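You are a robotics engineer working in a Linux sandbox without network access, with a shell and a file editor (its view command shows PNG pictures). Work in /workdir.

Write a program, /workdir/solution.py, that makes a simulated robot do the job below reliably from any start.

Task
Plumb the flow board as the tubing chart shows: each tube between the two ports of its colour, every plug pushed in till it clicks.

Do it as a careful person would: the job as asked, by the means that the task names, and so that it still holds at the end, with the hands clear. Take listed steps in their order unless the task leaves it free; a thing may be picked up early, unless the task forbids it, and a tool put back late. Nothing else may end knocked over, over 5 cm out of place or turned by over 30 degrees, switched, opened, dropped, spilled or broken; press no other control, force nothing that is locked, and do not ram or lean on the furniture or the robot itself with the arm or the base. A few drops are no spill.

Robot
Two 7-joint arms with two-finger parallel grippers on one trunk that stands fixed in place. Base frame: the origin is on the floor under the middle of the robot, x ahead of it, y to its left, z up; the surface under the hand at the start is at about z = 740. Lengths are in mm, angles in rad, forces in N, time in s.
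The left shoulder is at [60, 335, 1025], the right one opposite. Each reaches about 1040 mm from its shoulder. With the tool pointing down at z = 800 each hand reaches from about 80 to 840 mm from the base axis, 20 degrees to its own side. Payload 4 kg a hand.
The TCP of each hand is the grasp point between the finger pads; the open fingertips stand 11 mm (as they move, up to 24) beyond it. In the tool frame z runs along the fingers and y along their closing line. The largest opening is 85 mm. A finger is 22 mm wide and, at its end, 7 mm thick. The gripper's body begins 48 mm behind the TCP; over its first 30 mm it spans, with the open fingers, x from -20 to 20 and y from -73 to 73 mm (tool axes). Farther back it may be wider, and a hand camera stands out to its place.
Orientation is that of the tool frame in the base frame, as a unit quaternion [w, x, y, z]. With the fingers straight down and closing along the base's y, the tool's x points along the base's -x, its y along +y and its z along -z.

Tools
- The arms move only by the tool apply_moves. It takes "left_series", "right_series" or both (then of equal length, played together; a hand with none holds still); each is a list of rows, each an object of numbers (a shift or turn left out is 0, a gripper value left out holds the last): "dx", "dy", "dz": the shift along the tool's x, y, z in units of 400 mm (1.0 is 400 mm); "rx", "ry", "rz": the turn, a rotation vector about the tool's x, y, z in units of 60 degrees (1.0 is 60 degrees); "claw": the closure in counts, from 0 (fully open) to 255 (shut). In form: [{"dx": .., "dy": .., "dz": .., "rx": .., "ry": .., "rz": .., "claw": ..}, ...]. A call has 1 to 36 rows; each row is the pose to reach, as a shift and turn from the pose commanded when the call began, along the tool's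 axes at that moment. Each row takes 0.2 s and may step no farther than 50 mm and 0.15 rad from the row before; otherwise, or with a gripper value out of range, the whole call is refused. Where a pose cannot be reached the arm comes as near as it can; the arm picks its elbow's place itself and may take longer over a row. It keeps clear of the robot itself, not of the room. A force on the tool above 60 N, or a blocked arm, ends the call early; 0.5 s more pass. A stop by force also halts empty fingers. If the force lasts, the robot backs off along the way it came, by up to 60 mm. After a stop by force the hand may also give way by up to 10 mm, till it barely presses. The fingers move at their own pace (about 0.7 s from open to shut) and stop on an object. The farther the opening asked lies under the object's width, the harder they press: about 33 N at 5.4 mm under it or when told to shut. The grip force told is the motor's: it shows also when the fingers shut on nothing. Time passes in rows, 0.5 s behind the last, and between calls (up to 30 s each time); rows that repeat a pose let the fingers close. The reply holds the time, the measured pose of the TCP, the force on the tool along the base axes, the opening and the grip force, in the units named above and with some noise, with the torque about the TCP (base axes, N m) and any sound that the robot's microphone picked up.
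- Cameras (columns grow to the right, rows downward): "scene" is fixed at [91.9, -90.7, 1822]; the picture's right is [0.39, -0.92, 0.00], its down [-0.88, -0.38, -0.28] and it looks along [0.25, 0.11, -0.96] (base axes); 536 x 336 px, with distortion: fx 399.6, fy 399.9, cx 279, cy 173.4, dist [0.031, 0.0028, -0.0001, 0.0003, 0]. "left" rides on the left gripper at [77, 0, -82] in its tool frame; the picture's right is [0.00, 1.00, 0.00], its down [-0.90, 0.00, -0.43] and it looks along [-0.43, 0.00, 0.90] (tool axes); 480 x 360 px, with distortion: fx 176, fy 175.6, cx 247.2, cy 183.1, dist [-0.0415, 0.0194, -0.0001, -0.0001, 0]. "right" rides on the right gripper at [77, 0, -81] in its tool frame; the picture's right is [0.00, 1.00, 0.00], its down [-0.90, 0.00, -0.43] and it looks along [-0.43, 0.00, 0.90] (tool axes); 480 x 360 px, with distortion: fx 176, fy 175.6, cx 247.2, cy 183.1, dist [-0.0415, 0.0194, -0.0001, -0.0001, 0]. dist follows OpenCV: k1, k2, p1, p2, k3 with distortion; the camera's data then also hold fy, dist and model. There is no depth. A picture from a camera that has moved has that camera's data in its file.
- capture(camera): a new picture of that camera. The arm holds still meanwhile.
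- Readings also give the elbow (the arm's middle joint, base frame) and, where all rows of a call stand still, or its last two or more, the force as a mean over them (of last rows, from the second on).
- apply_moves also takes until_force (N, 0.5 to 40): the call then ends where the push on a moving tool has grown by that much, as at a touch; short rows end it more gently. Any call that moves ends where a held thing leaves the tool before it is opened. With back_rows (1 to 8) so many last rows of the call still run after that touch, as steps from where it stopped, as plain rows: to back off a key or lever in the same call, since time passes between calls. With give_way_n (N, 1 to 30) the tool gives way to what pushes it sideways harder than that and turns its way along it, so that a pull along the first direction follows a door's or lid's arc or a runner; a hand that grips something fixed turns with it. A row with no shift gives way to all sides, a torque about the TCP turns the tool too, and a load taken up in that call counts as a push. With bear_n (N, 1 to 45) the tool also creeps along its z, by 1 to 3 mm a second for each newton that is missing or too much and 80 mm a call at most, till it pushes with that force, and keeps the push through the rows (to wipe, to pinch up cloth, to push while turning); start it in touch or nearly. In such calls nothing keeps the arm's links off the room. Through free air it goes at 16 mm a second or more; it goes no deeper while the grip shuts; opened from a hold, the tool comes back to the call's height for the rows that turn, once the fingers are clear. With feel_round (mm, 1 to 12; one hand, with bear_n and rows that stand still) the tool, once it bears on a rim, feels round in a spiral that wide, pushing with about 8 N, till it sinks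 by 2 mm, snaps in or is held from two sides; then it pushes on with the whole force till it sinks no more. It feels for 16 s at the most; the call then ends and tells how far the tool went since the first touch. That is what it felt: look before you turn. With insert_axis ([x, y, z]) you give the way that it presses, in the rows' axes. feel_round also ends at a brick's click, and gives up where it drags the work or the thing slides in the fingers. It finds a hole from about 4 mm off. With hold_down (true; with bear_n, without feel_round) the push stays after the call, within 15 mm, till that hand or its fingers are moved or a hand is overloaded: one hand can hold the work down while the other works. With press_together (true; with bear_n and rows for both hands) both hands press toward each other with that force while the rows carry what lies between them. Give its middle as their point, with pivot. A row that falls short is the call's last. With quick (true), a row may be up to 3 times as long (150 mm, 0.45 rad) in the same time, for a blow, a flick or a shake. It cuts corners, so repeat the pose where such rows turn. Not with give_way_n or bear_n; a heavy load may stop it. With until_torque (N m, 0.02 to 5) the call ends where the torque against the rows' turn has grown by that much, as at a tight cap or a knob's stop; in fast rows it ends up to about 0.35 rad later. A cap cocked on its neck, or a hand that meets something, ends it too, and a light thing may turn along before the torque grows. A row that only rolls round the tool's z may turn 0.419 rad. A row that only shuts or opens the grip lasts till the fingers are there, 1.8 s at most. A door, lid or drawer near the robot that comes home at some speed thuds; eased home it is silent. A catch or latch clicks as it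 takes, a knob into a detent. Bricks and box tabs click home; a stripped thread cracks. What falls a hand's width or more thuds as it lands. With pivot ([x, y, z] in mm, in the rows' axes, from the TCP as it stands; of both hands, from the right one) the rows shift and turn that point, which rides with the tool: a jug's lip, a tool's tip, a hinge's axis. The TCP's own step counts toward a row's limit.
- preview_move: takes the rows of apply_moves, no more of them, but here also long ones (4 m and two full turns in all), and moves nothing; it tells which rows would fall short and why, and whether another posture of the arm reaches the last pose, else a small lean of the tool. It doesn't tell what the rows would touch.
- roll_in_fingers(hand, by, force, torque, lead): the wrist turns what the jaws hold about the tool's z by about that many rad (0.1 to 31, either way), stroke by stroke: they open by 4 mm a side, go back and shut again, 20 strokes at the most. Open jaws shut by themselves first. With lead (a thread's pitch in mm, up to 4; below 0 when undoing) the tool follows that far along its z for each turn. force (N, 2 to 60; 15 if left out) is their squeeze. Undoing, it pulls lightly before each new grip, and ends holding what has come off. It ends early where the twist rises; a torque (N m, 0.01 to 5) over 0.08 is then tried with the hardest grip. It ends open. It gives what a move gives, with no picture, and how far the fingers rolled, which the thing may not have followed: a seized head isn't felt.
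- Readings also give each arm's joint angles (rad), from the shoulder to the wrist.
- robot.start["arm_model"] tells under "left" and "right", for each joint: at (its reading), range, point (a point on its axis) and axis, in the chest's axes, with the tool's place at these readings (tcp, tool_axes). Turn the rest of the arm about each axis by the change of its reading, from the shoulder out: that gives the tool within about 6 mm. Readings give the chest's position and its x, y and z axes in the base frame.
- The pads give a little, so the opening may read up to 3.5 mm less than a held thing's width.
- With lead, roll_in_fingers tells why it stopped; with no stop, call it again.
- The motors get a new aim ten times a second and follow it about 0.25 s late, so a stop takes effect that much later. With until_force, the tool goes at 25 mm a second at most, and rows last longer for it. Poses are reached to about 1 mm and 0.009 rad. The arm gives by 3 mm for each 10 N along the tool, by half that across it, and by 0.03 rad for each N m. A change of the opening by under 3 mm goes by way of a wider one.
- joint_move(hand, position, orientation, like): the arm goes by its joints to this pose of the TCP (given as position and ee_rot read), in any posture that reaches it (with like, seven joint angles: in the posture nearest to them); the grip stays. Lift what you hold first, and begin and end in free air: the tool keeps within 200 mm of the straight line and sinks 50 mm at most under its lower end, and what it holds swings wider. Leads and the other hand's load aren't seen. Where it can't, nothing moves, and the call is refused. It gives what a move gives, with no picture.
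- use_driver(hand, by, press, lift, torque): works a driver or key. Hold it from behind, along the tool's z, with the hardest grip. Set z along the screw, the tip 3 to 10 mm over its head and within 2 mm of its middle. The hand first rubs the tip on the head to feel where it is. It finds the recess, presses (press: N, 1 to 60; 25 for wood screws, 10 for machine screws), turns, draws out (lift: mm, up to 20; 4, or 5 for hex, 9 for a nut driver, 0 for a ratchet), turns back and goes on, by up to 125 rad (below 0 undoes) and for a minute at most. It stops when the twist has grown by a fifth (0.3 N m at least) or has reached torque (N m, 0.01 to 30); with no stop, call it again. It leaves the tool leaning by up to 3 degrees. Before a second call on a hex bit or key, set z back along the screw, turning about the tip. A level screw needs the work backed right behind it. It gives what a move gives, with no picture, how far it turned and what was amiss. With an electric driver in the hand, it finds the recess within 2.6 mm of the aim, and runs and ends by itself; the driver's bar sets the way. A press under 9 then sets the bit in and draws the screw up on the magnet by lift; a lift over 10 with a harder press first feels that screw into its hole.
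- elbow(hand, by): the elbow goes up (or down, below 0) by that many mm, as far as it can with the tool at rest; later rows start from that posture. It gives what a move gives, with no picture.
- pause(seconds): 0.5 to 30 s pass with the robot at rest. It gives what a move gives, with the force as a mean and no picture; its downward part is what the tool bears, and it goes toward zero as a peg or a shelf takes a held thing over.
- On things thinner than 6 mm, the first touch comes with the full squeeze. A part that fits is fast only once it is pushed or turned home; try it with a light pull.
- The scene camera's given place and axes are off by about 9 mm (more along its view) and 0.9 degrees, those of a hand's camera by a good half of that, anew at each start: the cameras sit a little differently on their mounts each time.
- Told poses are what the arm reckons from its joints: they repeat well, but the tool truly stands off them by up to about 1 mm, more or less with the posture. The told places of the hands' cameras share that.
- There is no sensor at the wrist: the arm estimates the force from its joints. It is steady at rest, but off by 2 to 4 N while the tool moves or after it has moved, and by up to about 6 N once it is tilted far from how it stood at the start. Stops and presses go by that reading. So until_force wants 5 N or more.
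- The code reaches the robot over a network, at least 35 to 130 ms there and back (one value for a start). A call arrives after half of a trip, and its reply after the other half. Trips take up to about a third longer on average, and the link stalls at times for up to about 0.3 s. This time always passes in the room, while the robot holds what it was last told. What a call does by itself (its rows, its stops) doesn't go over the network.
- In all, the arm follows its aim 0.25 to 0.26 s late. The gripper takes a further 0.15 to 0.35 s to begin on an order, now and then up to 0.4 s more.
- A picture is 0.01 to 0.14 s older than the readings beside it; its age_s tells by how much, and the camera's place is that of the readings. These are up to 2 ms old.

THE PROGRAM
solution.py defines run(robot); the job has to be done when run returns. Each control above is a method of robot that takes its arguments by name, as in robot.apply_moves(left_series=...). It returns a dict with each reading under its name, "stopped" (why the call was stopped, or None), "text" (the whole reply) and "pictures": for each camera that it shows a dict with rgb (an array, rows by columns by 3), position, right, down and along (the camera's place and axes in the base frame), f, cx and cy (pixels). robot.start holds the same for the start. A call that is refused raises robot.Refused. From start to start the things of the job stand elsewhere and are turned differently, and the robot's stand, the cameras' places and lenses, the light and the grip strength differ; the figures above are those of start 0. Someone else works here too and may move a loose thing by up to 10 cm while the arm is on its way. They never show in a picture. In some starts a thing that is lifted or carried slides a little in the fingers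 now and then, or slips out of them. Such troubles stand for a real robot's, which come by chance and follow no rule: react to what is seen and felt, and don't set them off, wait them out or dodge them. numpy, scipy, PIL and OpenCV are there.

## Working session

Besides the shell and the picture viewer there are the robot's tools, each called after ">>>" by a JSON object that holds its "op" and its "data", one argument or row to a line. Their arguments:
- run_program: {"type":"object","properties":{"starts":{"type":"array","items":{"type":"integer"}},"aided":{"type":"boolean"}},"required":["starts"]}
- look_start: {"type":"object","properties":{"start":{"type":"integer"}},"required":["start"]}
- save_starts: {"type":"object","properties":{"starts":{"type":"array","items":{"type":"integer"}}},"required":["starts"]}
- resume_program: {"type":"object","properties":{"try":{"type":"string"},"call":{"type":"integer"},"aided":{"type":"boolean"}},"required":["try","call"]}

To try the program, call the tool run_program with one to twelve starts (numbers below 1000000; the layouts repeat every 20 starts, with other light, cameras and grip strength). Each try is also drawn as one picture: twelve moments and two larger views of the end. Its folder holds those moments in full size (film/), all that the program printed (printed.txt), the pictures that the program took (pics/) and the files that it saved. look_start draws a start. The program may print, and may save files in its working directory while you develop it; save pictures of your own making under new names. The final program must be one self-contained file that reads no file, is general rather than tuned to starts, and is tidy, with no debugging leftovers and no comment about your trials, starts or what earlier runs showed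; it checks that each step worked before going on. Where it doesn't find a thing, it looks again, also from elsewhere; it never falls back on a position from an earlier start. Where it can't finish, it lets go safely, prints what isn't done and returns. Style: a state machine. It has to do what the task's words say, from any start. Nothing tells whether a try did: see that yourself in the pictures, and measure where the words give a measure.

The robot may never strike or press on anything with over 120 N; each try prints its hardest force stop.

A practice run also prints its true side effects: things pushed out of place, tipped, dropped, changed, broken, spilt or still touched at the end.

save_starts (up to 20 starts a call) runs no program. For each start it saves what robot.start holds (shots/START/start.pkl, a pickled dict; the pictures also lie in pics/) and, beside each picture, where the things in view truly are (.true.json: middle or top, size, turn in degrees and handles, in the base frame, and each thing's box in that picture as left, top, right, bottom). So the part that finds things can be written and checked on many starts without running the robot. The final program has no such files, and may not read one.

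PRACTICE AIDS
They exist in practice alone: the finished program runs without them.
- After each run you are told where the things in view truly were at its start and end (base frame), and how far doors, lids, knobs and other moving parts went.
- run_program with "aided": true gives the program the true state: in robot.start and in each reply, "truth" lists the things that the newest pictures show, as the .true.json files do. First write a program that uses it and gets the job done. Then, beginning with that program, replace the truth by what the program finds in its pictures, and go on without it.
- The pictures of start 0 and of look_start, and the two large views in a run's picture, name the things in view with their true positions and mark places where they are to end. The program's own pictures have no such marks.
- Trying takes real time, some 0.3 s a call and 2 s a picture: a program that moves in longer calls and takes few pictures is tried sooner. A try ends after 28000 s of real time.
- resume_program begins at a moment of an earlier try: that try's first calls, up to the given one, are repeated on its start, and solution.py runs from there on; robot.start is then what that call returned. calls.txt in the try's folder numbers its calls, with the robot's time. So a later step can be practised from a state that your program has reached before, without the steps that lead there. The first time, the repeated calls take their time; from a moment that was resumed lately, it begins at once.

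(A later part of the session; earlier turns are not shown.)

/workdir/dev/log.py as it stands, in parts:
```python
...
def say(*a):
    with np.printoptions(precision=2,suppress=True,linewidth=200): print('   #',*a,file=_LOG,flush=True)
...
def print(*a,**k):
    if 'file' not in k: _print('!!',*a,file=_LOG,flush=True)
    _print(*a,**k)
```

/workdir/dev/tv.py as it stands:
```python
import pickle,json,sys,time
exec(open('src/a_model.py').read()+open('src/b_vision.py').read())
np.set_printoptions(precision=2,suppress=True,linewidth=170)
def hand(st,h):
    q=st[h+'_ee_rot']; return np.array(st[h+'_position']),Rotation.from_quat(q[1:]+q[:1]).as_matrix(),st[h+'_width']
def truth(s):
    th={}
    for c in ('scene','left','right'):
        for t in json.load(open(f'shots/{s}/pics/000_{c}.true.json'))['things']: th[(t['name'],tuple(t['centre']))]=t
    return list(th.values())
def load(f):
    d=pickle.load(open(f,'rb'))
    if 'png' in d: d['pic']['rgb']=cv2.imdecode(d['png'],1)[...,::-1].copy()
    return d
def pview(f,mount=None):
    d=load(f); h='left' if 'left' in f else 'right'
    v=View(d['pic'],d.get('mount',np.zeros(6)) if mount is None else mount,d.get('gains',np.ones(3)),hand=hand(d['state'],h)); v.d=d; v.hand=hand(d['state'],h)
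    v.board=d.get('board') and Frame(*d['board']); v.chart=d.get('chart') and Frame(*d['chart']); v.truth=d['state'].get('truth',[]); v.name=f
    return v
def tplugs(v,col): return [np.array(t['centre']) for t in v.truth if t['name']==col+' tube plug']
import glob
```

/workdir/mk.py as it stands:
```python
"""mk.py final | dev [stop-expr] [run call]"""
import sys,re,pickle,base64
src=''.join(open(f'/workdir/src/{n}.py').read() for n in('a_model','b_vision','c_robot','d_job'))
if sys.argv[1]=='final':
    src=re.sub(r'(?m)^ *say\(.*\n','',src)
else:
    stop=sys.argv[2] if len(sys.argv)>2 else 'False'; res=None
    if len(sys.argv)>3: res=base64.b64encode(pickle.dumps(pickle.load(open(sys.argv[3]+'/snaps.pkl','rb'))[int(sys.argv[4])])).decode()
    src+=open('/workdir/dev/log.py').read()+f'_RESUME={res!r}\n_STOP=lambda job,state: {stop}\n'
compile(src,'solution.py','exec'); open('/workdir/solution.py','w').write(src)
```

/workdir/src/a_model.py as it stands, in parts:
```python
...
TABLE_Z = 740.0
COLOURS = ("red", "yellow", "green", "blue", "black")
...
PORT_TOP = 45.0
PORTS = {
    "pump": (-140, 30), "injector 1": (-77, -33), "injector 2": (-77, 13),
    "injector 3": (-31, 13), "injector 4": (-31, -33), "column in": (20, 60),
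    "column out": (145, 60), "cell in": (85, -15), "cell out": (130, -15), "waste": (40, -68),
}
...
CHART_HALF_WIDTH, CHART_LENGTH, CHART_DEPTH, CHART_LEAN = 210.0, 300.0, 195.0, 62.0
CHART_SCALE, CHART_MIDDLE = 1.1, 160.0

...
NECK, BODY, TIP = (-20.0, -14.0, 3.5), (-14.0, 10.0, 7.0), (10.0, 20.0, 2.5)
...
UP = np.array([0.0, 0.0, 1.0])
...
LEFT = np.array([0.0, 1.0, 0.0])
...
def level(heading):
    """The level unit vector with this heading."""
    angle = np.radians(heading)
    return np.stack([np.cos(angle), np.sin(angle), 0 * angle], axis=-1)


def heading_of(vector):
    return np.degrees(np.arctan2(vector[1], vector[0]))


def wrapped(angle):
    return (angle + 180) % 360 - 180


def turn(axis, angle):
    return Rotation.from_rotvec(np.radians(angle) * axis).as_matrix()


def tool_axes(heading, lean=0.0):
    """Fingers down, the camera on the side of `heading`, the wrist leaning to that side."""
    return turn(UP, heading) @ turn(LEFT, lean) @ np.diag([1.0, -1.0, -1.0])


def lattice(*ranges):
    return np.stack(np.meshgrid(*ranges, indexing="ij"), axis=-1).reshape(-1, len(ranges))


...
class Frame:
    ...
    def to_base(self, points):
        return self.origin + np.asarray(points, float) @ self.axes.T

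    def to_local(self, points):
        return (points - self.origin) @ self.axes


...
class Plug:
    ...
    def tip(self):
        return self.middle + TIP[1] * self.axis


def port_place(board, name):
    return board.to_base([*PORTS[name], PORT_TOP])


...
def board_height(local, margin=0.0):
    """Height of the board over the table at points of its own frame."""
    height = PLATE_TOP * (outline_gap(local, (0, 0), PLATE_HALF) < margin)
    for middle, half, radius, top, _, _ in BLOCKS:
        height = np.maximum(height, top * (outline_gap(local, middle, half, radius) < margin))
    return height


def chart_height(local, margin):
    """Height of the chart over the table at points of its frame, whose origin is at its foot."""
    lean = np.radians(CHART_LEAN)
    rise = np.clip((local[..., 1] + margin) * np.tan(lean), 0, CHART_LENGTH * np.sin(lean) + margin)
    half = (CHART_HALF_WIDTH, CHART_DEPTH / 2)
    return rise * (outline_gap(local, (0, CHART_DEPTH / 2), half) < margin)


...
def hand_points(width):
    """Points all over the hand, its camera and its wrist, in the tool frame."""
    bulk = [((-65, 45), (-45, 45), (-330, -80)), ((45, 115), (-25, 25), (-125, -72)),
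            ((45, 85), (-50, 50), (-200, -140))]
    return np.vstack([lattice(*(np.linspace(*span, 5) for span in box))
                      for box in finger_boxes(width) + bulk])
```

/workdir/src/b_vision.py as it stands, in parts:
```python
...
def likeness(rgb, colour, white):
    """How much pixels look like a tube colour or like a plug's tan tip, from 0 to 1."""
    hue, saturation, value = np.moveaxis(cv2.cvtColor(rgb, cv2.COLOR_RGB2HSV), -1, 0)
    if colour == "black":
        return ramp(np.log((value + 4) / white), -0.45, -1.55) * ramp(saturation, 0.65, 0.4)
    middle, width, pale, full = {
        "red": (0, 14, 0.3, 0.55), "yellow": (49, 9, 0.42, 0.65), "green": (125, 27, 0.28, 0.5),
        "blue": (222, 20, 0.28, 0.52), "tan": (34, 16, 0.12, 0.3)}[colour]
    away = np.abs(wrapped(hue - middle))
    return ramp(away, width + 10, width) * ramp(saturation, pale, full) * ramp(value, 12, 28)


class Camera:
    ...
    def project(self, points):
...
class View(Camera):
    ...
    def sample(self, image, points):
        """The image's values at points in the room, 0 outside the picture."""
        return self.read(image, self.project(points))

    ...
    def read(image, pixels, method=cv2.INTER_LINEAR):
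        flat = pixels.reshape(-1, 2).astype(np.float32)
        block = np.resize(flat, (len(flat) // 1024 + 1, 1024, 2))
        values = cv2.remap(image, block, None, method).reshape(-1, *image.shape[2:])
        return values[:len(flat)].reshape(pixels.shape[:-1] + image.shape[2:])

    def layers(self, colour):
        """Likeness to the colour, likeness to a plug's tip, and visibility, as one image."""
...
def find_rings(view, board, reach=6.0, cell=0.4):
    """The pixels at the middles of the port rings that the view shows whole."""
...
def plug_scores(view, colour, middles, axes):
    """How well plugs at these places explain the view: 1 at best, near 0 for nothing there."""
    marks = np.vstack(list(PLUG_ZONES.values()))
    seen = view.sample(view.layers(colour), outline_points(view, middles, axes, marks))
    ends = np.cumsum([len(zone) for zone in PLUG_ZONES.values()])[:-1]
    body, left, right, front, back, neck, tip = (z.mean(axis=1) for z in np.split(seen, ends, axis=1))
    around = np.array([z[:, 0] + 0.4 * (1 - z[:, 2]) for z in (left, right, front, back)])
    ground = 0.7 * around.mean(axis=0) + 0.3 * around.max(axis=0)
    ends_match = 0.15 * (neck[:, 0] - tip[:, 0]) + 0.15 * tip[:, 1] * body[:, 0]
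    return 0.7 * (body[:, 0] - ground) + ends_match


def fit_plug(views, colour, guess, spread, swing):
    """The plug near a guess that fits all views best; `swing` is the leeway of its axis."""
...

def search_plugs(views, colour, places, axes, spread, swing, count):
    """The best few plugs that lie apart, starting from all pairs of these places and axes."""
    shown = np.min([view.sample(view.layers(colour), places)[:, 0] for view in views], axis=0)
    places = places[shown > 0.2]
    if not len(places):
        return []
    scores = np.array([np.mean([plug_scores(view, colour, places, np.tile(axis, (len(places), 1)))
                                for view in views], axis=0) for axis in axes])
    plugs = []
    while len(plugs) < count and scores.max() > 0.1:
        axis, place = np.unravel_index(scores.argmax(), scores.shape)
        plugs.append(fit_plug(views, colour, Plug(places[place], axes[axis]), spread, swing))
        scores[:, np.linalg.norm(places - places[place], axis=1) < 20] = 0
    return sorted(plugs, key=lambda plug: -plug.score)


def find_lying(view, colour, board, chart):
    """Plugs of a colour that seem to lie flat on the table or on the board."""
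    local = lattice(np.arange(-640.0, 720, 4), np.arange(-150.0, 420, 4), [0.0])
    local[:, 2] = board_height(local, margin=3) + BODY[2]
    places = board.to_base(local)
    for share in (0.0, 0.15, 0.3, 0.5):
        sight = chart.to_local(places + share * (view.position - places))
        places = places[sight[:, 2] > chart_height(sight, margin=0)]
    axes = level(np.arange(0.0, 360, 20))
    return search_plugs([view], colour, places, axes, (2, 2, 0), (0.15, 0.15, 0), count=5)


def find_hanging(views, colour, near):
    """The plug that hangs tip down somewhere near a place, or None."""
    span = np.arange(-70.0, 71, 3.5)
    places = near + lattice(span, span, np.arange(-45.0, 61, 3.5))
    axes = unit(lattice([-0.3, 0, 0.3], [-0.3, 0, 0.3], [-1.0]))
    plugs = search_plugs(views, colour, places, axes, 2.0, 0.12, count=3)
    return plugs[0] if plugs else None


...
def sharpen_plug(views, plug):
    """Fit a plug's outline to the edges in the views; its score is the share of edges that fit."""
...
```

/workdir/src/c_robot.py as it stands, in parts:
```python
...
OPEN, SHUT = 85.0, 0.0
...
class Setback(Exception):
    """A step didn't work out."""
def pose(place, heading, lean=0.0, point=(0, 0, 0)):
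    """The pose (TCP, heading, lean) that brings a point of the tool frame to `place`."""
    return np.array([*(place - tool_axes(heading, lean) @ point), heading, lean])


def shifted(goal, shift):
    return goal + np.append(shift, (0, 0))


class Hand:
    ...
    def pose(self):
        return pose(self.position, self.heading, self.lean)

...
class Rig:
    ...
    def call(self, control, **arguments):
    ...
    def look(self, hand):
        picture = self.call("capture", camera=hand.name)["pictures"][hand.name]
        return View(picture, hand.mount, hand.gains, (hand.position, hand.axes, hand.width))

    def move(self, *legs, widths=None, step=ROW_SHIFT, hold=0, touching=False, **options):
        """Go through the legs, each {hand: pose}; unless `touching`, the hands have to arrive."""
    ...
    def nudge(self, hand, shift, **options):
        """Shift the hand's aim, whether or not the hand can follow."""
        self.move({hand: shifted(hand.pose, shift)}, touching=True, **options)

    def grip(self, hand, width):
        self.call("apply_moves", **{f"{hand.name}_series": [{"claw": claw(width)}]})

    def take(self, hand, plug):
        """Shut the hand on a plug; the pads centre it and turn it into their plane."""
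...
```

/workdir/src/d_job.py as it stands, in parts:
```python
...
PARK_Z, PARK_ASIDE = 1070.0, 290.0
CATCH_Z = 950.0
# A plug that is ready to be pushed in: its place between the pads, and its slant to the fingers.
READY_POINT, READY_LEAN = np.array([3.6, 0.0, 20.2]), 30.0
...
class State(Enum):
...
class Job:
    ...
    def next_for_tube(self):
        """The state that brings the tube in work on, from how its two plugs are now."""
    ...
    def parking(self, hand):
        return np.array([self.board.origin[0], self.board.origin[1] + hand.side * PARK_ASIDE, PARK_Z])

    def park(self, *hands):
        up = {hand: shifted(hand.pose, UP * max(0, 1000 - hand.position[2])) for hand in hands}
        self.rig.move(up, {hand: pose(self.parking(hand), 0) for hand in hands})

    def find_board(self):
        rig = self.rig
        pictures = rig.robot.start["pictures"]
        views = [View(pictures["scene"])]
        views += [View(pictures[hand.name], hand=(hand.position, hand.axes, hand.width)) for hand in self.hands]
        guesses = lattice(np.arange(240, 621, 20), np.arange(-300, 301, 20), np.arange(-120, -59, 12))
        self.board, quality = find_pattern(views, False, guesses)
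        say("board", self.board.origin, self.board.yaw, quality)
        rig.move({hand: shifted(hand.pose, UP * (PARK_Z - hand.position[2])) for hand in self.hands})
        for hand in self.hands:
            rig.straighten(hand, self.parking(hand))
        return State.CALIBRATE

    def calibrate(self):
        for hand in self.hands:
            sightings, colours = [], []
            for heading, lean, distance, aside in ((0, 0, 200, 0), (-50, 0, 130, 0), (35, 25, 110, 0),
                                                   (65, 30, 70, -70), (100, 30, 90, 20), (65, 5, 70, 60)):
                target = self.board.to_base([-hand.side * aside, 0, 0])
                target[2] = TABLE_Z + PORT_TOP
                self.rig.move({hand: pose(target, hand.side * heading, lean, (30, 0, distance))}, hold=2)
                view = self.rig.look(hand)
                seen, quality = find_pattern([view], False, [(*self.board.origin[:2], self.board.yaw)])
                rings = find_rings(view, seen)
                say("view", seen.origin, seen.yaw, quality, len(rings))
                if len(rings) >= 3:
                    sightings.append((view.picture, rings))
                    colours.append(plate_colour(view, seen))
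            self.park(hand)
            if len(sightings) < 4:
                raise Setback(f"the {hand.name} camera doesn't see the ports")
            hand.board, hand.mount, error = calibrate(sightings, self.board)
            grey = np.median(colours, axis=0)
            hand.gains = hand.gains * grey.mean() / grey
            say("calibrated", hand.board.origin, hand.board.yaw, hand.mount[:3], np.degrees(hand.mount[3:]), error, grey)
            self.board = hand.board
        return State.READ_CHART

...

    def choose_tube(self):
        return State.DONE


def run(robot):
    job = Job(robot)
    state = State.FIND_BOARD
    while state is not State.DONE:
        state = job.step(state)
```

View /workdir/v/a.png

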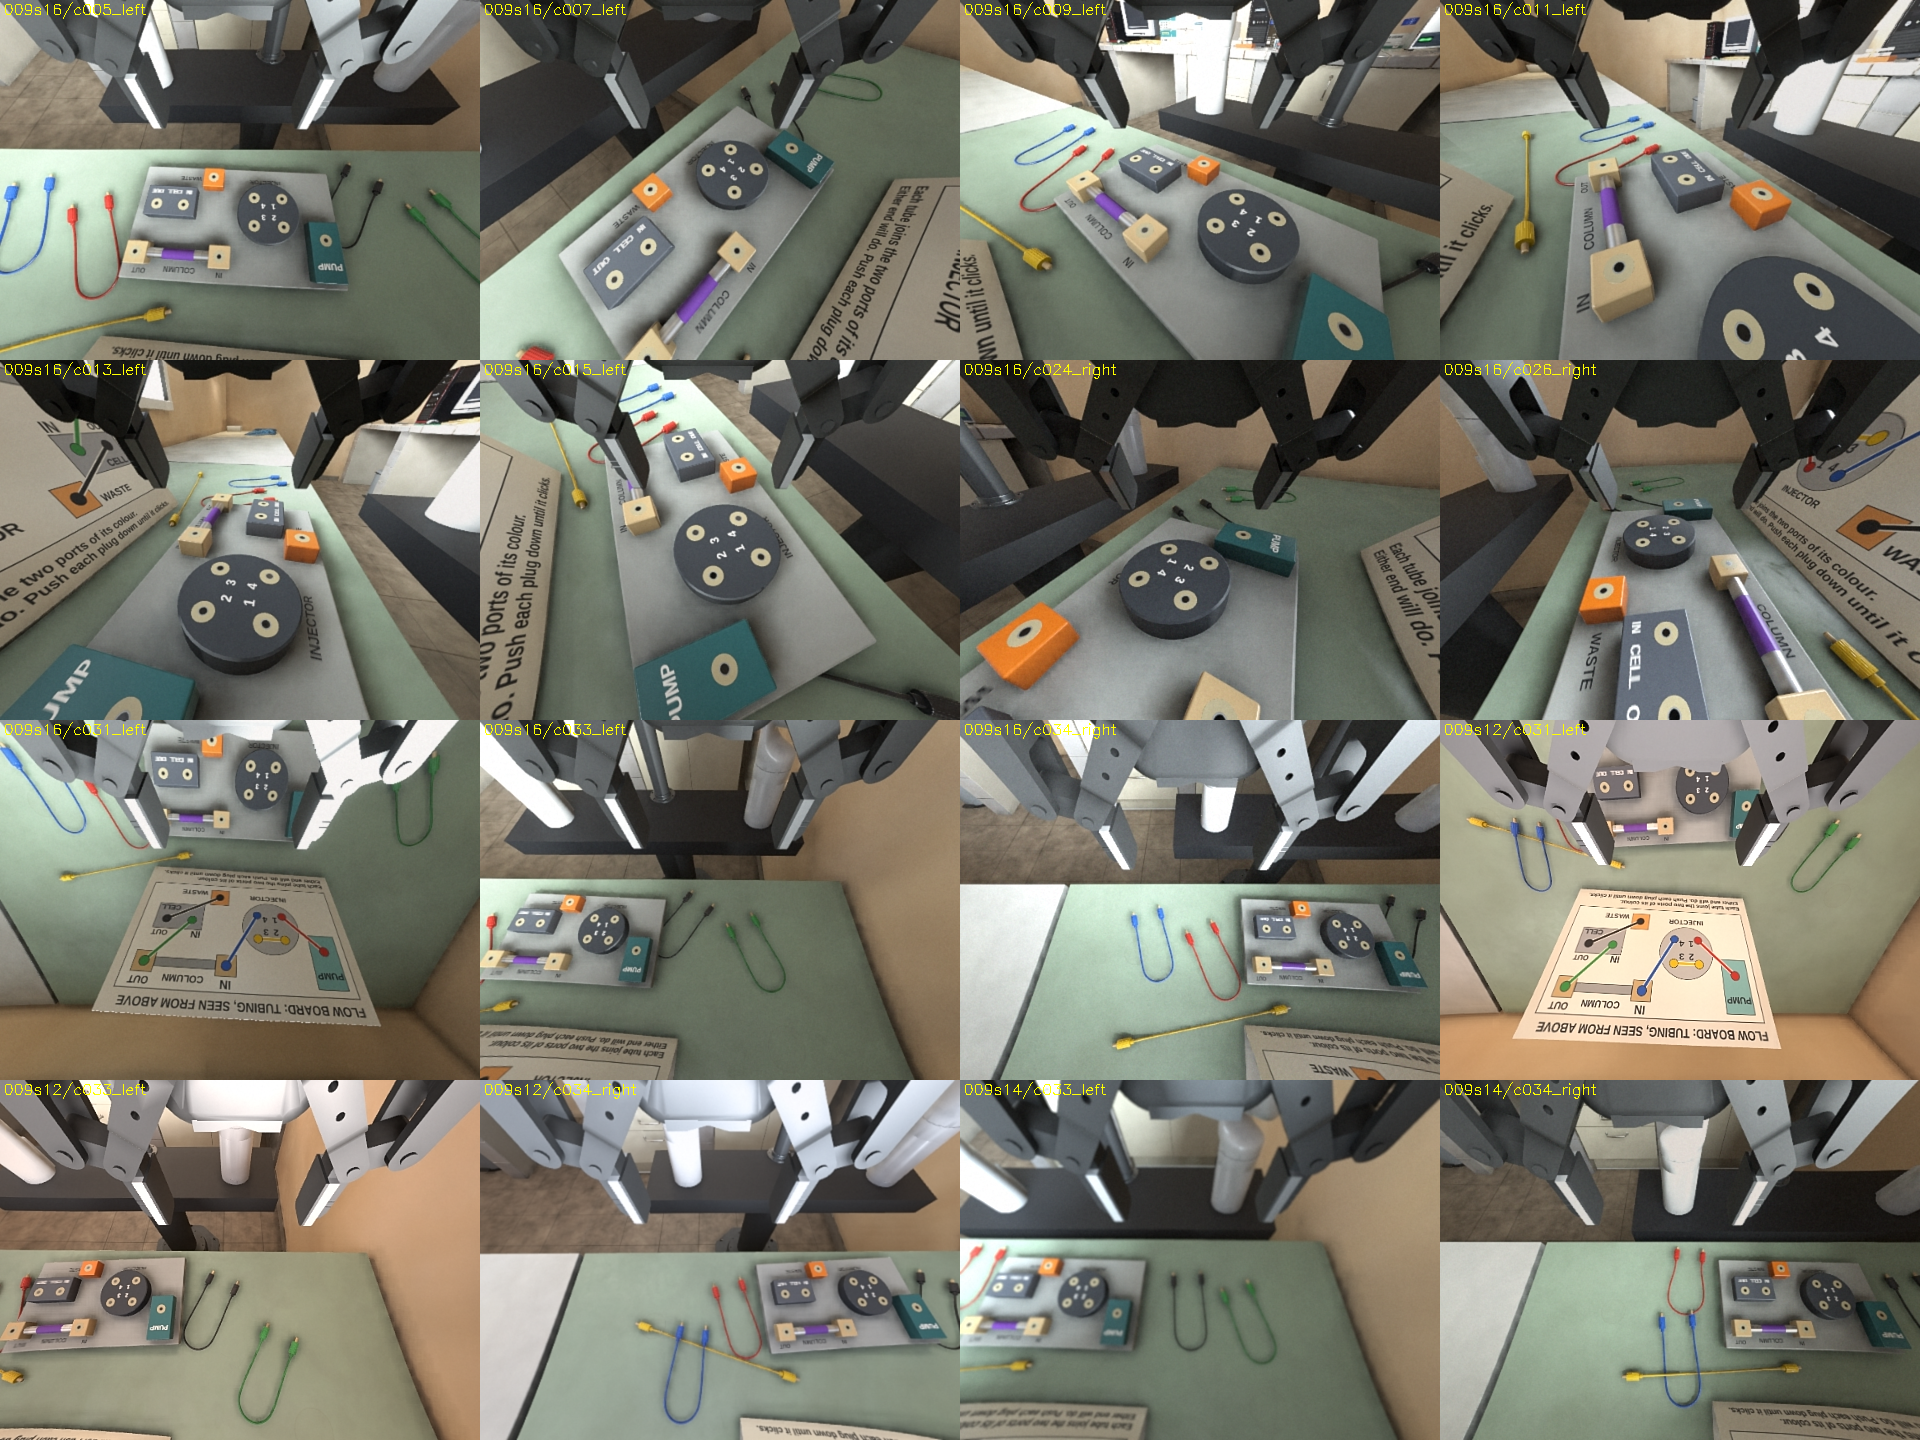

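```bash
cd /workdir; cat > t.py <<'E'
exec(open('dev/tv.py').read())
for f in sorted(glob.glob('runs/009_*/c03[34]*.pkl')):
    v=pview(f); print(f)
    for col in COLOURS:
        t=time.time(); ps=find_lying(v,col,v.board,v.chart); T=tplugs(v,col)
        print('  %-6s %.1fs'%(col,time.time()-t),' '.join('(%.0f,%.0f h%.0f s%.2f e%.0f)'%(*p.middle[:2],heading_of(p.axis),p.score,min([np.linalg.norm(p.middle-x) for x in T]+[999])) for p in ps))
E
python t.py
```

```text
runs/009_start12/c033_left.pkl
  red    0.1s (457,-119 h22 s0.67 e78) (503,-136 h18 s0.28 e80) (482,-113 h14 s0.27 e92) (482,-137 h38 s0.21 e64) (399,-0 h-156 s0.20 e184)
  yellow 0.0s 
  green  0.0s 
  blue   0.0s 
  black  0.1s (441,-39 h-169 s0.52 e309) (478,150 h157 s0.45 e139) (509,128 h-47 s0.39 e172) (450,139 h-147 s0.36 e141) (510,115 h-76 s0.30 e183)
runs/009_start12/c034_right.pkl
  red    0.0s (399,-18 h164 s0.18 e166)
  yellow 0.0s 
  green  0.0s 
  blue   0.0s 
  black  0.1s (488,133 h163 s0.32 e158) (442,36 h149 s0.27 e239) (478,166 h153 s0.25 e119) (510,60 h81 s0.22 e231) (429,51 h127 s0.16 e223)
runs/009_start14/c033_left.pkl
  red    0.1s (246,-270 h174 s0.56 e3) (253,-269 h6 s0.54 e10) (245,-333 h9 s0.43 e10) (234,-339 h-175 s0.43 e3) (279,-95 h-161 s0.24 e180)
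  yellow 0.1s (492,-112 h90 s0.82 e2) (493,-120 h-84 s0.71 e11)
  green  0.1s (329,365 h-163 s0.37 e1) (349,302 h-163 s0.34 e1)
  blue   0.0s 
  black  0.1s (355,40 h19 s0.34 e150) (361,54 h18 s0.34 e146) (313,184 h-174 s0.33 e2) (308,250 h-180 s0.31 e2) (339,43 h-153 s0.29 e150)
runs/009_start14/c034_right.pkl
  red    0.1s (244,-270 h174 s0.78 e1) (235,-336 h173 s0.78 e0) (246,-337 h-4 s0.54 e11) (256,-272 h-8 s0.52 e13) (310,-125 h-105 s0.20 e167)
  yellow 0.1s (503,-424 h-88 s0.83 e2) (490,-117 h-85 s0.78 e7) (490,-98 h82 s0.41 e12)
  green  0.0s 
  blue   0.1s (398,-303 h-176 s0.82 e1) (403,-370 h-175 s0.80 e1) (415,-366 h23 s0.44 e13) (412,-304 h-11 s0.42 e15) (547,-342 h-99 s0.27 e147)
  black  0.5s (313,181 h-175 s0.54 e3) (305,240 h149 s0.43 e9) (405,-103 h93 s0.32 e301) (384,51 h-120 s0.31 e151) (387,23 h-121 s0.31 e183)
runs/009_start16/c033_left.pkl
  red    0.1s (420,-350 h-153 s0.87 e1) (432,-345 h21 s0.56 e13) (478,-318 h30 s0.23 e66)
  yellow 0.1s (593,-223 h99 s0.86 e1) (596,-235 h-80 s0.60 e12)
  green  0.1s (440,225 h-154 s0.44 e1) (412,284 h-154 s0.40 e1)
  blue   0.0s 
  black  0.1s (389,175 h145 s0.39 e2) (352,121 h145 s0.37 e2) (459,7 h17 s0.35 e164) (426,-7 h-153 s0.32 e155) (407,75 h162 s0.23 e73)
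runs/009_start16/c034_right.pkl
  red    0.1s (422,-348 h-154 s0.78 e2) (447,-409 h-157 s0.76 e2) (477,-394 h26 s0.17 e35) (402,-174 h4 s0.17 e183)
  yellow 0.1s (647,-532 h-77 s0.88 e2) (591,-223 h98 s0.75 e2) (595,-235 h-76 s0.65 e12) (645,-521 h96 s0.58 e13)
  green  0.0s 
  blue   0.1s (403,-544 h-161 s0.75 e2) (384,-481 h-164 s0.74 e1) (413,-543 h7 s0.54 e11) (395,-477 h24 s0.44 e13) (538,-492 h46 s0.14 e146)
  black  0.3s (387,172 h144 s0.55 e2) (350,118 h144 s0.53 e2) (399,159 h-60 s0.33 e19) (362,107 h-57 s0.31 e18) (486,-23 h-142 s0.29 e203)
runs/009_start3/c033_left.pkl
  red    0.1s (311,-329 h-162 s0.96 e2) (325,-328 h-7 s0.47 e14) (350,-313 h29 s0.33 e42)
  yellow 0.1s (484,-174 h85 s0.88 e2) (485,-182 h-91 s0.67 e9) (480,-211 h-99 s0.25 e38)
  green  0.1s (365,339 h165 s0.53 e1) (351,275 h165 s0.47 e1) (358,272 h-19 s0.39 e9)
  blue   0.0s 
  black  0.2s (363,135 h-166 s0.47 e1) (346,199 h-168 s0.46 e1) (345,6 h0 s0.38 e137) (190,-376 h-89 s0.33 e538) (190,-73 h97 s0.30 e269)
runs/009_start3/c034_right.pkl
  red    0.1s (333,-392 h-161 s0.84 e0) (312,-330 h-161 s0.82 e0) (320,-326 h22 s0.60 e9) (346,-388 h12 s0.45 e14) (466,-334 h-85 s0.17 e145)
  yellow 0.1s (483,-174 h81 s0.76 e3) (483,-183 h-90 s0.69 e11) (455,-487 h-93 s0.65 e2)
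  green  0.0s 
  blue   0.1s (400,-487 h-178 s0.84 e1) (400,-421 h-179 s0.81 e0) (415,-485 h19 s0.44 e15) (414,-423 h-15 s0.42 e14) (472,-452 h-119 s0.19 e79)
  black  0.2s (188,-444 h-94 s0.55 e604) (362,131 h-170 s0.44 e3) (359,-12 h165 s0.40 e153) (552,-741 h9 s0.32 e896) (514,-745 h-178 s0.29 e892)
```

```bash
cd /workdir; cat > t.py <<'E'
exec(open('dev/tv.py').read())
rows=[]
for f in sorted(glob.glob('runs/009_*/c033*.pkl')):
    v=pview(f); print(f,v.white)
    hsv=cv2.cvtColor(v.rgb,cv2.COLOR_RGB2HSV)
    for col in COLOURS: print('  ',col,[v.sample(hsv,x[None])[0] for x in tplugs(v,col)])
    print('   table',v.sample(hsv,v.board.to_base([[-520,0,0],[-300,180,0],[-250,-115,0]])).ravel())
    ims=[v.rgb]+[np.dstack([v.layers(c)[...,k]*255]*3) for c,k in(('green',0),('black',0),('black',1))]
    rows.append(np.hstack([i[:200,100:340][::-1,::-1] for i in ims]))
cv2.imwrite('v/a.png',cv2.resize(np.vstack(rows).clip(0,255).astype(np.uint8)[...,::-1],None,fx=2,fy=2,interpolation=cv2.INTER_NEAREST))
E
python t.py
```

```text
runs/009_start12/c033_left.pkl 165.59612
   red [array([  3.2 ,   0.68, 152.45], dtype=float32), array([0., 0., 0.], dtype=float32)]
   yellow [array([ 44.52,   0.68, 195.37], dtype=float32), array([0., 0., 0.], dtype=float32)]
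   green [array([122.83,   0.44, 153.52], dtype=float32), array([123.6 ,   0.47, 145.16], dtype=float32)]
   blue [array([0., 0., 0.], dtype=float32), array([0., 0., 0.], dtype=float32)]
   black [array([21.72,  0.1 , 70.31], dtype=float32), array([11.36,  0.08, 62.98], dtype=float32)]
   table [ 87.14   0.13 152.08 114.51   0.3  117.58 101.55   0.1  167.48]
runs/009_start14/c033_left.pkl 151.39868
   red [array([  2.55,   0.63, 256.31], dtype=float32), array([  3.21,   0.59, 256.27], dtype=float32)]
   yellow [array([ 44.4 ,   0.72, 189.16], dtype=float32), array([0., 0., 0.], dtype=float32)]
   green [array([120.08,   0.45, 104.72], dtype=float32), array([123.  ,   0.45, 111.07], dtype=float32)]
   blue [array([0., 0., 0.], dtype=float32), array([0., 0., 0.], dtype=float32)]
   black [array([35.91,  0.09, 48.34], dtype=float32), array([29.43,  0.06, 48.7 ], dtype=float32)]
   table [ 80.53   0.14 115.17  91.3    0.12 116.    88.44   0.13 123.22]
runs/009_start16/c033_left.pkl 144.19221
   red [array([  3.6 ,   0.7 , 229.88], dtype=float32), array([0., 0., 0.], dtype=float32)]
   yellow [array([ 44.17,   0.7 , 198.61], dtype=float32), array([0., 0., 0.], dtype=float32)]
   green [array([124.81,   0.47, 101.36], dtype=float32), array([125.25,   0.47, 102.32], dtype=float32)]
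   blue [array([0., 0., 0.], dtype=float32), array([0., 0., 0.], dtype=float32)]
   black [array([195.26,   0.08,  46.08], dtype=float32), array([20.19,  0.08, 42.58], dtype=float32)]
   table [ 86.96   0.12 107.8  106.83   0.08 105.74  98.08   0.1  109.36]
runs/009_start3/c033_left.pkl 137.7715
   red [array([  3.04,   0.73, 212.07], dtype=float32), array([0., 0., 0.], dtype=float32)]
   yellow [array([ 44.  ,   0.7 , 189.16], dtype=float32), array([0., 0., 0.], dtype=float32)]
   green [array([125.4 ,   0.48, 100.4 ], dtype=float32), array([126.86,   0.47, 101.68], dtype=float32)]
   blue [array([0., 0., 0.], dtype=float32), array([0., 0., 0.], dtype=float32)]
   black [array([56.23,  0.11, 47.21], dtype=float32), array([170.91,   0.09,  47.47], dtype=float32)]
   table [ 93.31   0.1  104.42 135.64   0.08 112.5  113.22   0.11 130.51]
```

View /workdir/v/a.png

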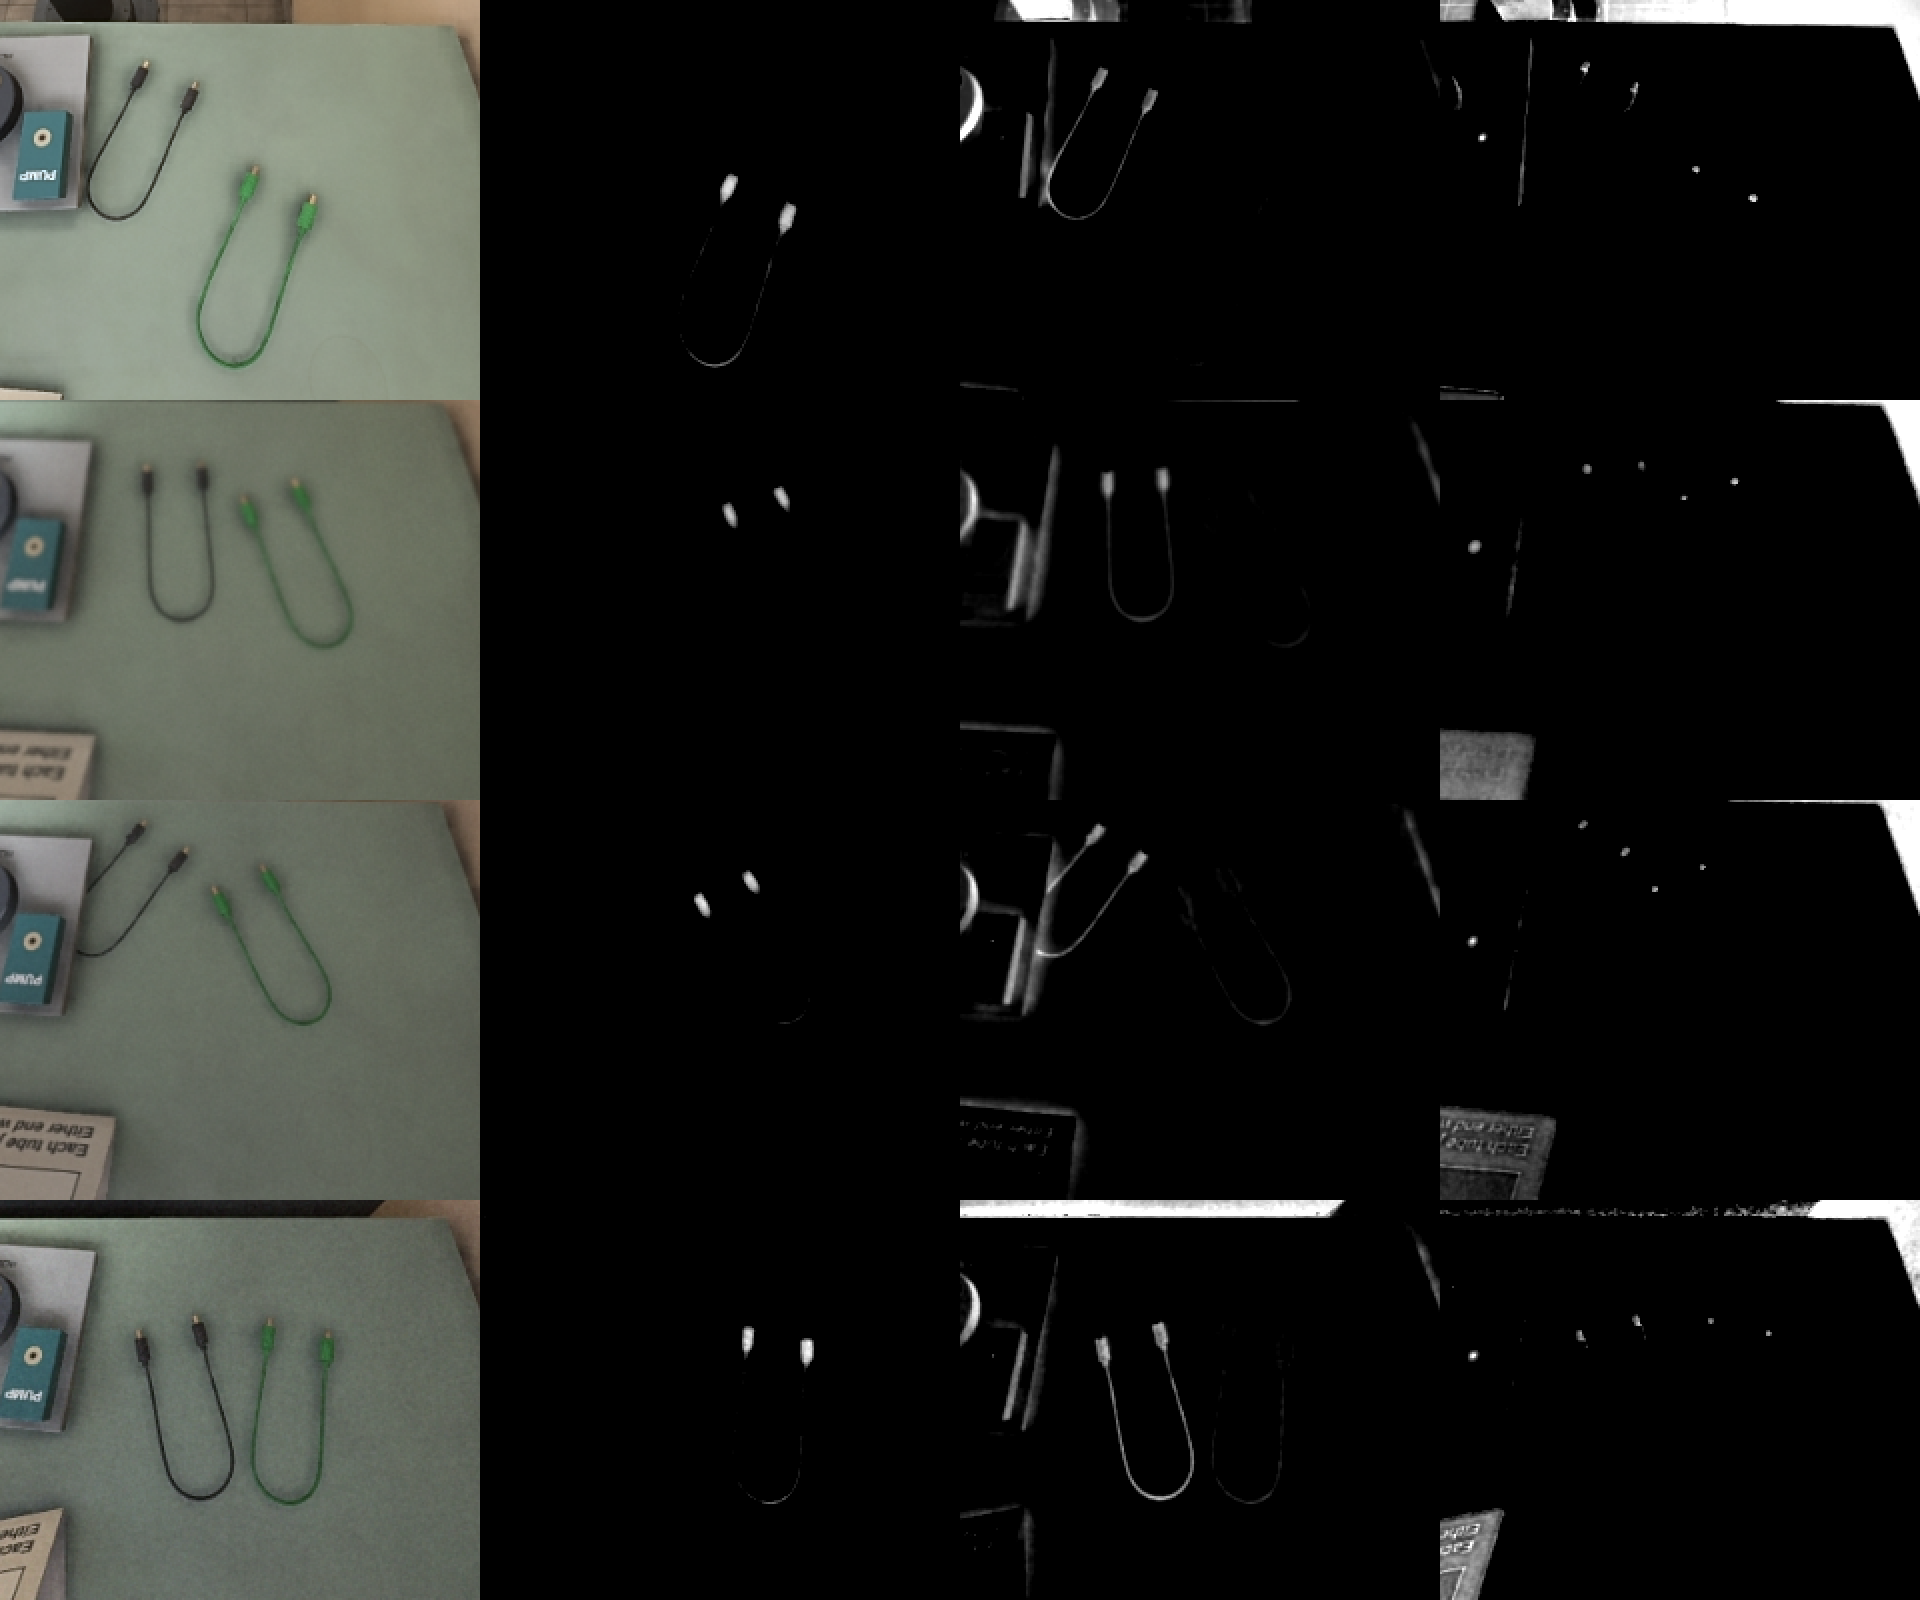

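```bash
cd /workdir; python - <<'E'
s=open('src/b_vision.py').read()
s=s.replace('"green": (125, 27, 0.28, 0.5)','"green": (125, 27, 0.2, 0.42)').replace("-0.45, -1.55)","-0.45, -1.3)")
s=s.replace("ground = 0.7 * around.mean(axis=0) + 0.3 * around.max(axis=0)","ground = 0.6 * around.mean(axis=0) + 0.4 * around.max(axis=0)")
s=s.replace('''    return sorted(plugs, key=lambda plug: -plug.score)
''','''    return distinct(plugs)
''')
s=s.replace('''def search_plugs(''','''def distinct(plugs):
    """The plugs, best first, without those that lie on a better one."""
    kept = []
    for plug in sorted(plugs, key=lambda plug: -plug.score):
        if all(np.linalg.norm(plug.middle - better.middle) > 17 for better in kept):
            kept.append(plug)
    return kept


def search_plugs(''')
a=s.index('def find_lying'); b=s.index('def find_hanging')
s=s[:a]+'''def find_lying(view, colour, board, chart):
    """Plugs of a colour that seem to lie flat on the table or on the board."""
    local = lattice(np.arange(-620.0, 720, 4), np.arange(-140.0, 420, 4), [0.0])
    local[:, 2] = board_height(local, margin=3) + BODY[2]
    places = board.to_base(local)
    for share in (0.0, 0.15, 0.3, 0.5):
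        sight = chart.to_local(places + share * (view.position - places))
        places = places[np.maximum(sight[:, 2], 0) >= chart_height(sight, margin=0)]
    axes = level(np.arange(0.0, 360, 20))
    return search_plugs([view], colour, places, axes, (2, 2, 0), (0.15, 0.15, 0), count=8)


'''+s[b:]
open('src/b_vision.py','w').write(s)
s=open('src/a_model.py').read()
s=s.replace("CHART_SCALE, CHART_MIDDLE = 1.1, 160.0","CHART_SCALE, CHART_MIDDLE = 1.1, 167.0")
open('src/a_model.py','w').write(s)
s=open('src/d_job.py').read()
s=s.replace('''                for hand in self.hands:
                    self.rig.look(hand)
''','')
s=s.replace("(65, 30, 70, -70), (100, 30, 90, 20), (65, 5, 70, 60)","(65, 25, 100, -20), (100, 25, 100, 30), (65, 0, 70, 60)")
a=s.index('    def choose_tube'); b=s.index('def run(')
s=s[:a]+'''    def choose_tube(self):
        waiting = [colour for colour in TUBE_ORDER if not self.seated.issuperset(self.routes[colour])]
        if not waiting:
            return State.CHECK
        self.colour = waiting[0]
        return self.next_for_tube()

    # -- taking a tube from where it lies

    def grasp_pose(self, hand, plug):
        """The pose for taking a lying plug, and how many mm of room the hand has there."""
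        bearing = hand.bearing(plug.middle)
        turns = sorted((wrapped(heading_of(sign * plug.axis) - bearing) for sign in (1, -1)), key=abs)
        goals = [pose(plug.middle - 2 * plug.axis, bearing + by, 0, PICK_POINT) for by in turns if abs(by) < 125]
        return max(((goal, self.room(goal)) for goal in goals), key=lambda pair: pair[1])

    def room(self, goal):
        points = goal[:3] + hand_points(PICK_WIDTH) @ tool_axes(*goal[3:]).T
        by_board, by_chart = self.board.to_local(points), self.chart.to_local(points)
        heights = (np.maximum(board_height(by_board, gap), chart_height(by_chart, 2 * gap + 6))
                   for gap in range(0, 16, 2))
        return 2 * sum(np.all(height <= np.maximum(by_board[:, 2], 0)) for height in heights)

    def merit(self, hand, view, plug):
        """How promising it is to go for a plug."""
        _, room = self.grasp_pose(hand, plug)
        return plug.score + 0.015 * room - 0.3 * (room == 0) - 0.2 * crowding(view, plug)

    def sighted_plugs(self):
        """Plugs of the tube in work, each with the hand for it, the most promising first."""
        self.park(*self.hands)
        sighted = []
        for view in [self.rig.look(hand) for hand in self.hands]:
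            for plug in find_lying(view, self.colour, self.board, self.chart):
                hand = self.hands[int(plug.middle[1] < self.board.origin[1])]
                if plug.score > 0.25:
                    sighted.append((self.merit(hand, view, plug), hand, plug))
                    say("sighted", plug, sighted[-1][0], self.grasp_pose(hand, plug)[1], crowding(view, plug))
        for _, hand, plug in sorted(sighted, key=lambda entry: -entry[0])[:3]:
            yield hand, plug

    def look_closely(self, hand, plug):
        """Go above a sighted plug and return it as two near views show it, or None."""
        rig, views = self.rig, []
        for height, askew, reach in ((130, 35, 130), (55, 0, 20)):
            goal, _ = self.grasp_pose(hand, plug)
            goal[3] -= np.copysign(askew, goal[3] - hand.bearing(plug.middle))
            rig.move({hand: shifted(goal, height * UP)}, widths={hand: 60}, hold=1)
            views.append(rig.look(hand))
            found = [seen for seen in find_lying(views[-1], self.colour, hand.board, self.chart)
                     if seen.score > 0.35 and np.linalg.norm(seen.middle - plug.middle) < reach]
            say("near", found)
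            if not found:
                return None
            plug = max(found, key=lambda seen: self.merit(hand, views[-1], seen))
        plug = fit_plug(views, self.colour, plug, 2.0, 0.1)
        say("fit", plug, sharpen_plug(views, plug))
        return sharpen_plug(views, plug) if plug.score > 0.35 else None

    def pick_up(self):
        rig = self.rig
        for hand, sighted in self.sighted_plugs():
            plug = self.look_closely(hand, sighted)
            if plug:
                break
            self.park(hand)
        else:
            raise Setback("no plug of this tube is to be seen")
        goal, _ = self.grasp_pose(hand, plug)
        goal[2] = max(goal[2], hand.board.origin[2] + BODY[2] + PICK_POINT[2])
        rig.move({hand: shifted(goal, 45 * UP)}, widths={hand: PICK_WIDTH}, hold=2)
        rig.move({hand: goal}, touching=True, until_force=10)
        rig.take(hand, plug)
        above = shifted(hand.pose, 120 * UP)
        rig.move({hand: above}, {hand: shifted(above, 200 * UP - 70 * plug.axis)}, step=30)
        return self.next_for_tube()

    # -- getting both plugs ready

    @property
    def catch_place(self):
        return self.board.to_base([0, 30, CATCH_Z - TABLE_Z])

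    def hanging_pose(self, hand):
        """The pose at which the other plug of the held tube hangs at the catch place."""
        heading, lean = hand.bearing(self.catch_place), -30
        outlet = -tool_axes(heading, lean) @ hand.plug.axis
        aside, down = (np.interp(outlet[2], (-0.5, 0.5), ends) for ends in ((40, 70), (295, 255)))
        return pose(self.catch_place - aside * level(heading_of(outlet)) + down * UP, heading, lean, hand.plug.middle)

    def catch(self):
        rig, place = self.rig, self.catch_place
        holder = next(hand for hand in self.hands if hand.plug)
        hand = rig.other(holder)
        high = self.hanging_pose(holder)
        lookouts = [pose(place + 65 * level(heading) + 15 * UP, heading, READY_LEAN, READY_POINT)
                    for heading in hand.side * np.array([55, 105])]
        rig.move({holder: pose(np.append(holder.position[:2], high[2]), *high[3:])}, {holder: high}, step=30)
        rig.move({hand: lookouts[0]}, widths={hand: OPEN})
        rig.call("pause", seconds=3.0)
        views = [rig.look(hand)]
        rig.move({hand: lookouts[1]}, hold=1)
        views.append(rig.look(hand))
        plug = find_hanging(views, self.colour, place)
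        say("hanging", plug, place)
        if not plug or plug.score < 0.3:
            raise Setback("the hanging plug isn't to be seen")
        plug = sharpen_plug(views, plug)
        say("sharp", plug)
        goal = ready_pose(plug, hand.side * 80)
        rig.move({hand: shifted(goal, 40 * level(goal[3]))}, {hand: goal}, widths={hand: 45}, step=20, hold=1)
        plug = sharpen_plug(views + [rig.look(hand)], plug)
        say("sharp", plug)
        rig.move({hand: ready_pose(plug, goal[3])}, widths={hand: 24}, hold=1)
        rig.take(hand, plug)
        say("held", hand.plug)
        hand.ready = True
        rig.look(hand)
        return self.next_for_tube()

    def swap(self):
        """The hand with the ready plug goes up, and the other lets its plug hang."""
        rig, place = self.rig, self.catch_place
        keeper = next(hand for hand in self.hands if hand.ready)
        giver = rig.other(keeper)
        beside = pose(place + giver.side * 170 * LEFT + 120 * UP, giver.heading, giver.lean)
        rig.move({keeper: pose(place + keeper.side * 30 * LEFT + 190 * UP, keeper.side * 50, 5), giver: beside}, step=25)
        rig.grip(giver, 50)
        rig.move({giver: shifted(giver.pose, -50 * giver.axes[:, 2])}, {giver: pose(self.parking(giver), 0)})
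        return self.next_for_tube()

    # -- plugging in

    def port_pose(self, hand, place):
        """The pose at which the held plug stands upright with its tip at a place."""
        lean = np.degrees(np.arcsin(hand.plug.axis[0]))
        return pose(place, hand.side * PORT_HEADING, lean, hand.plug.tip)

    def plug_in(self):
        rig = self.rig
        hand, *waiting = [hand for hand in self.hands if hand.ready]
        name = min(set(self.routes[self.colour]) - self.seated, key=PORTS.get)
        port = port_place(hand.board, name)
        legs = [{hand: self.port_pose(hand, port + height * UP),
                 **{other: self.port_pose(other, port + (height + 50) * UP + other.side * 160 * LEFT)
                    for other in waiting}} for height in ((130, 30) if waiting else (70, 30))]
        rig.move(*legs, step=30, hold=1)
        view = rig.look(hand)
        say("rings", {k: v - view.project(port_place(hand.board, k)) for k, v in find_rings(view, hand.board).items()})
        self.push_home(hand, port)
        self.seated.add(name)
        rig.grip(hand, 28)
        away = shifted(hand.pose, -110 * hand.axes[:, 2])
        rig.move({hand: away}, {hand: shifted(away, hand.side * 100 * LEFT + 60 * UP)}, step=30)
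        return self.next_for_tube()

    def push_home(self, hand, port):
        rig = self.rig
        rig.heard = ""
        for _ in range(2):
            rig.move({hand: self.port_pose(hand, port + 3 * UP)}, step=12, hold=1)
        say("above", hand.tip - port)
        rig.nudge(hand, -7.5 * UP, step=2.6, hold=1)
        say("tried", hand.tip - port)
        if port[2] - hand.tip[2] < 3:
            rig.look(hand)
            rig.nudge(hand, 4 * UP)
            rig.nudge(hand, 0 * UP, hold=3, bear_n=12, feel_round=5, insert_axis=hand.plug.axis.tolist())
            say("felt", hand.tip - port)
        for _ in range(7):
            if "snap" in rig.heard or hand.force[2] > 22:
                break
            rig.nudge(hand, -4 * UP, step=2.1)
        say("pushed", hand.tip - port, rig.heard)
        rig.nudge(hand, UP * max(hand.force[2] - 3, 0) / 2.5)
        if "snap" not in rig.heard:
            raise Setback("the plug didn't click")

    def check(self):
        self.park(*self.hands)
        for hand in self.hands:
            for heading in (0, 90):
                self.rig.move({hand: pose(self.board.to_base([-hand.side * 70, 0, PORT_TOP]), hand.side * heading, 25, (30, 0, 190))}, hold=1)
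                self.rig.look(hand)
            self.park(hand)
        return State.DONE


def ready_pose(plug, heading):
    """The pose for taking a plug that points down."""
    lean = READY_LEAN - np.degrees(np.arctan2(plug.axis @ level(heading), -plug.axis[2]))
    return pose(plug.middle, heading, lean, READY_POINT)


'''+s[b:]
s=s.replace('''CATCH_Z = 950.0
''','''TUBE_ORDER = ("blue", "yellow", "red", "black", "green")
PICK_POINT, PICK_WIDTH = np.array([0.0, 0.0, 19.0]), 30.0
CATCH_Z = 950.0
PORT_HEADING = 70.0
''')
open('src/d_job.py','w').write(s)
s=open('src/b_vision.py').read()
s=s.replace('''def find_hanging(''','''def crowding(view, plug):
    """From 0 to 1, how surely a tube lies where the fingers would come down beside a plug."""
    spots = lattice(np.arange(-16.0, 13, 1.5), np.r_[-26:-11:1.5, 12:27:1.5], [-5.0])
    places = plug.middle + spots @ turn(UP, heading_of(plug.axis)).T
    return max(np.percentile(view.sample(view.layers(colour), places)[:, 0], 97) for colour in COLOURS)


def find_hanging(''')
open('src/b_vision.py','w').write(s)
E
python mk.py dev; cat > lg.sh <<'E'
#!/bin/bash
# lg.sh runno pattern width
for r in /workdir/runs/$1_*; do echo "--- $r $(grep -E '^[0-9]+ t' $r/log.txt | tail -1 | cut -d' ' -f1-3)"; grep -E "$2" $r/log.txt | sed -e 's/array(//g; s/np.float64(//g; s/np.float32(//g; s/Plug(middle=//g; s/  */ /g; s/\(\.[0-9][0-9]\)[0-9]*/\1/g' | cut -c1-${3:-200}; done
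E
chmod +x lg.sh
```

```text
(no output)
```

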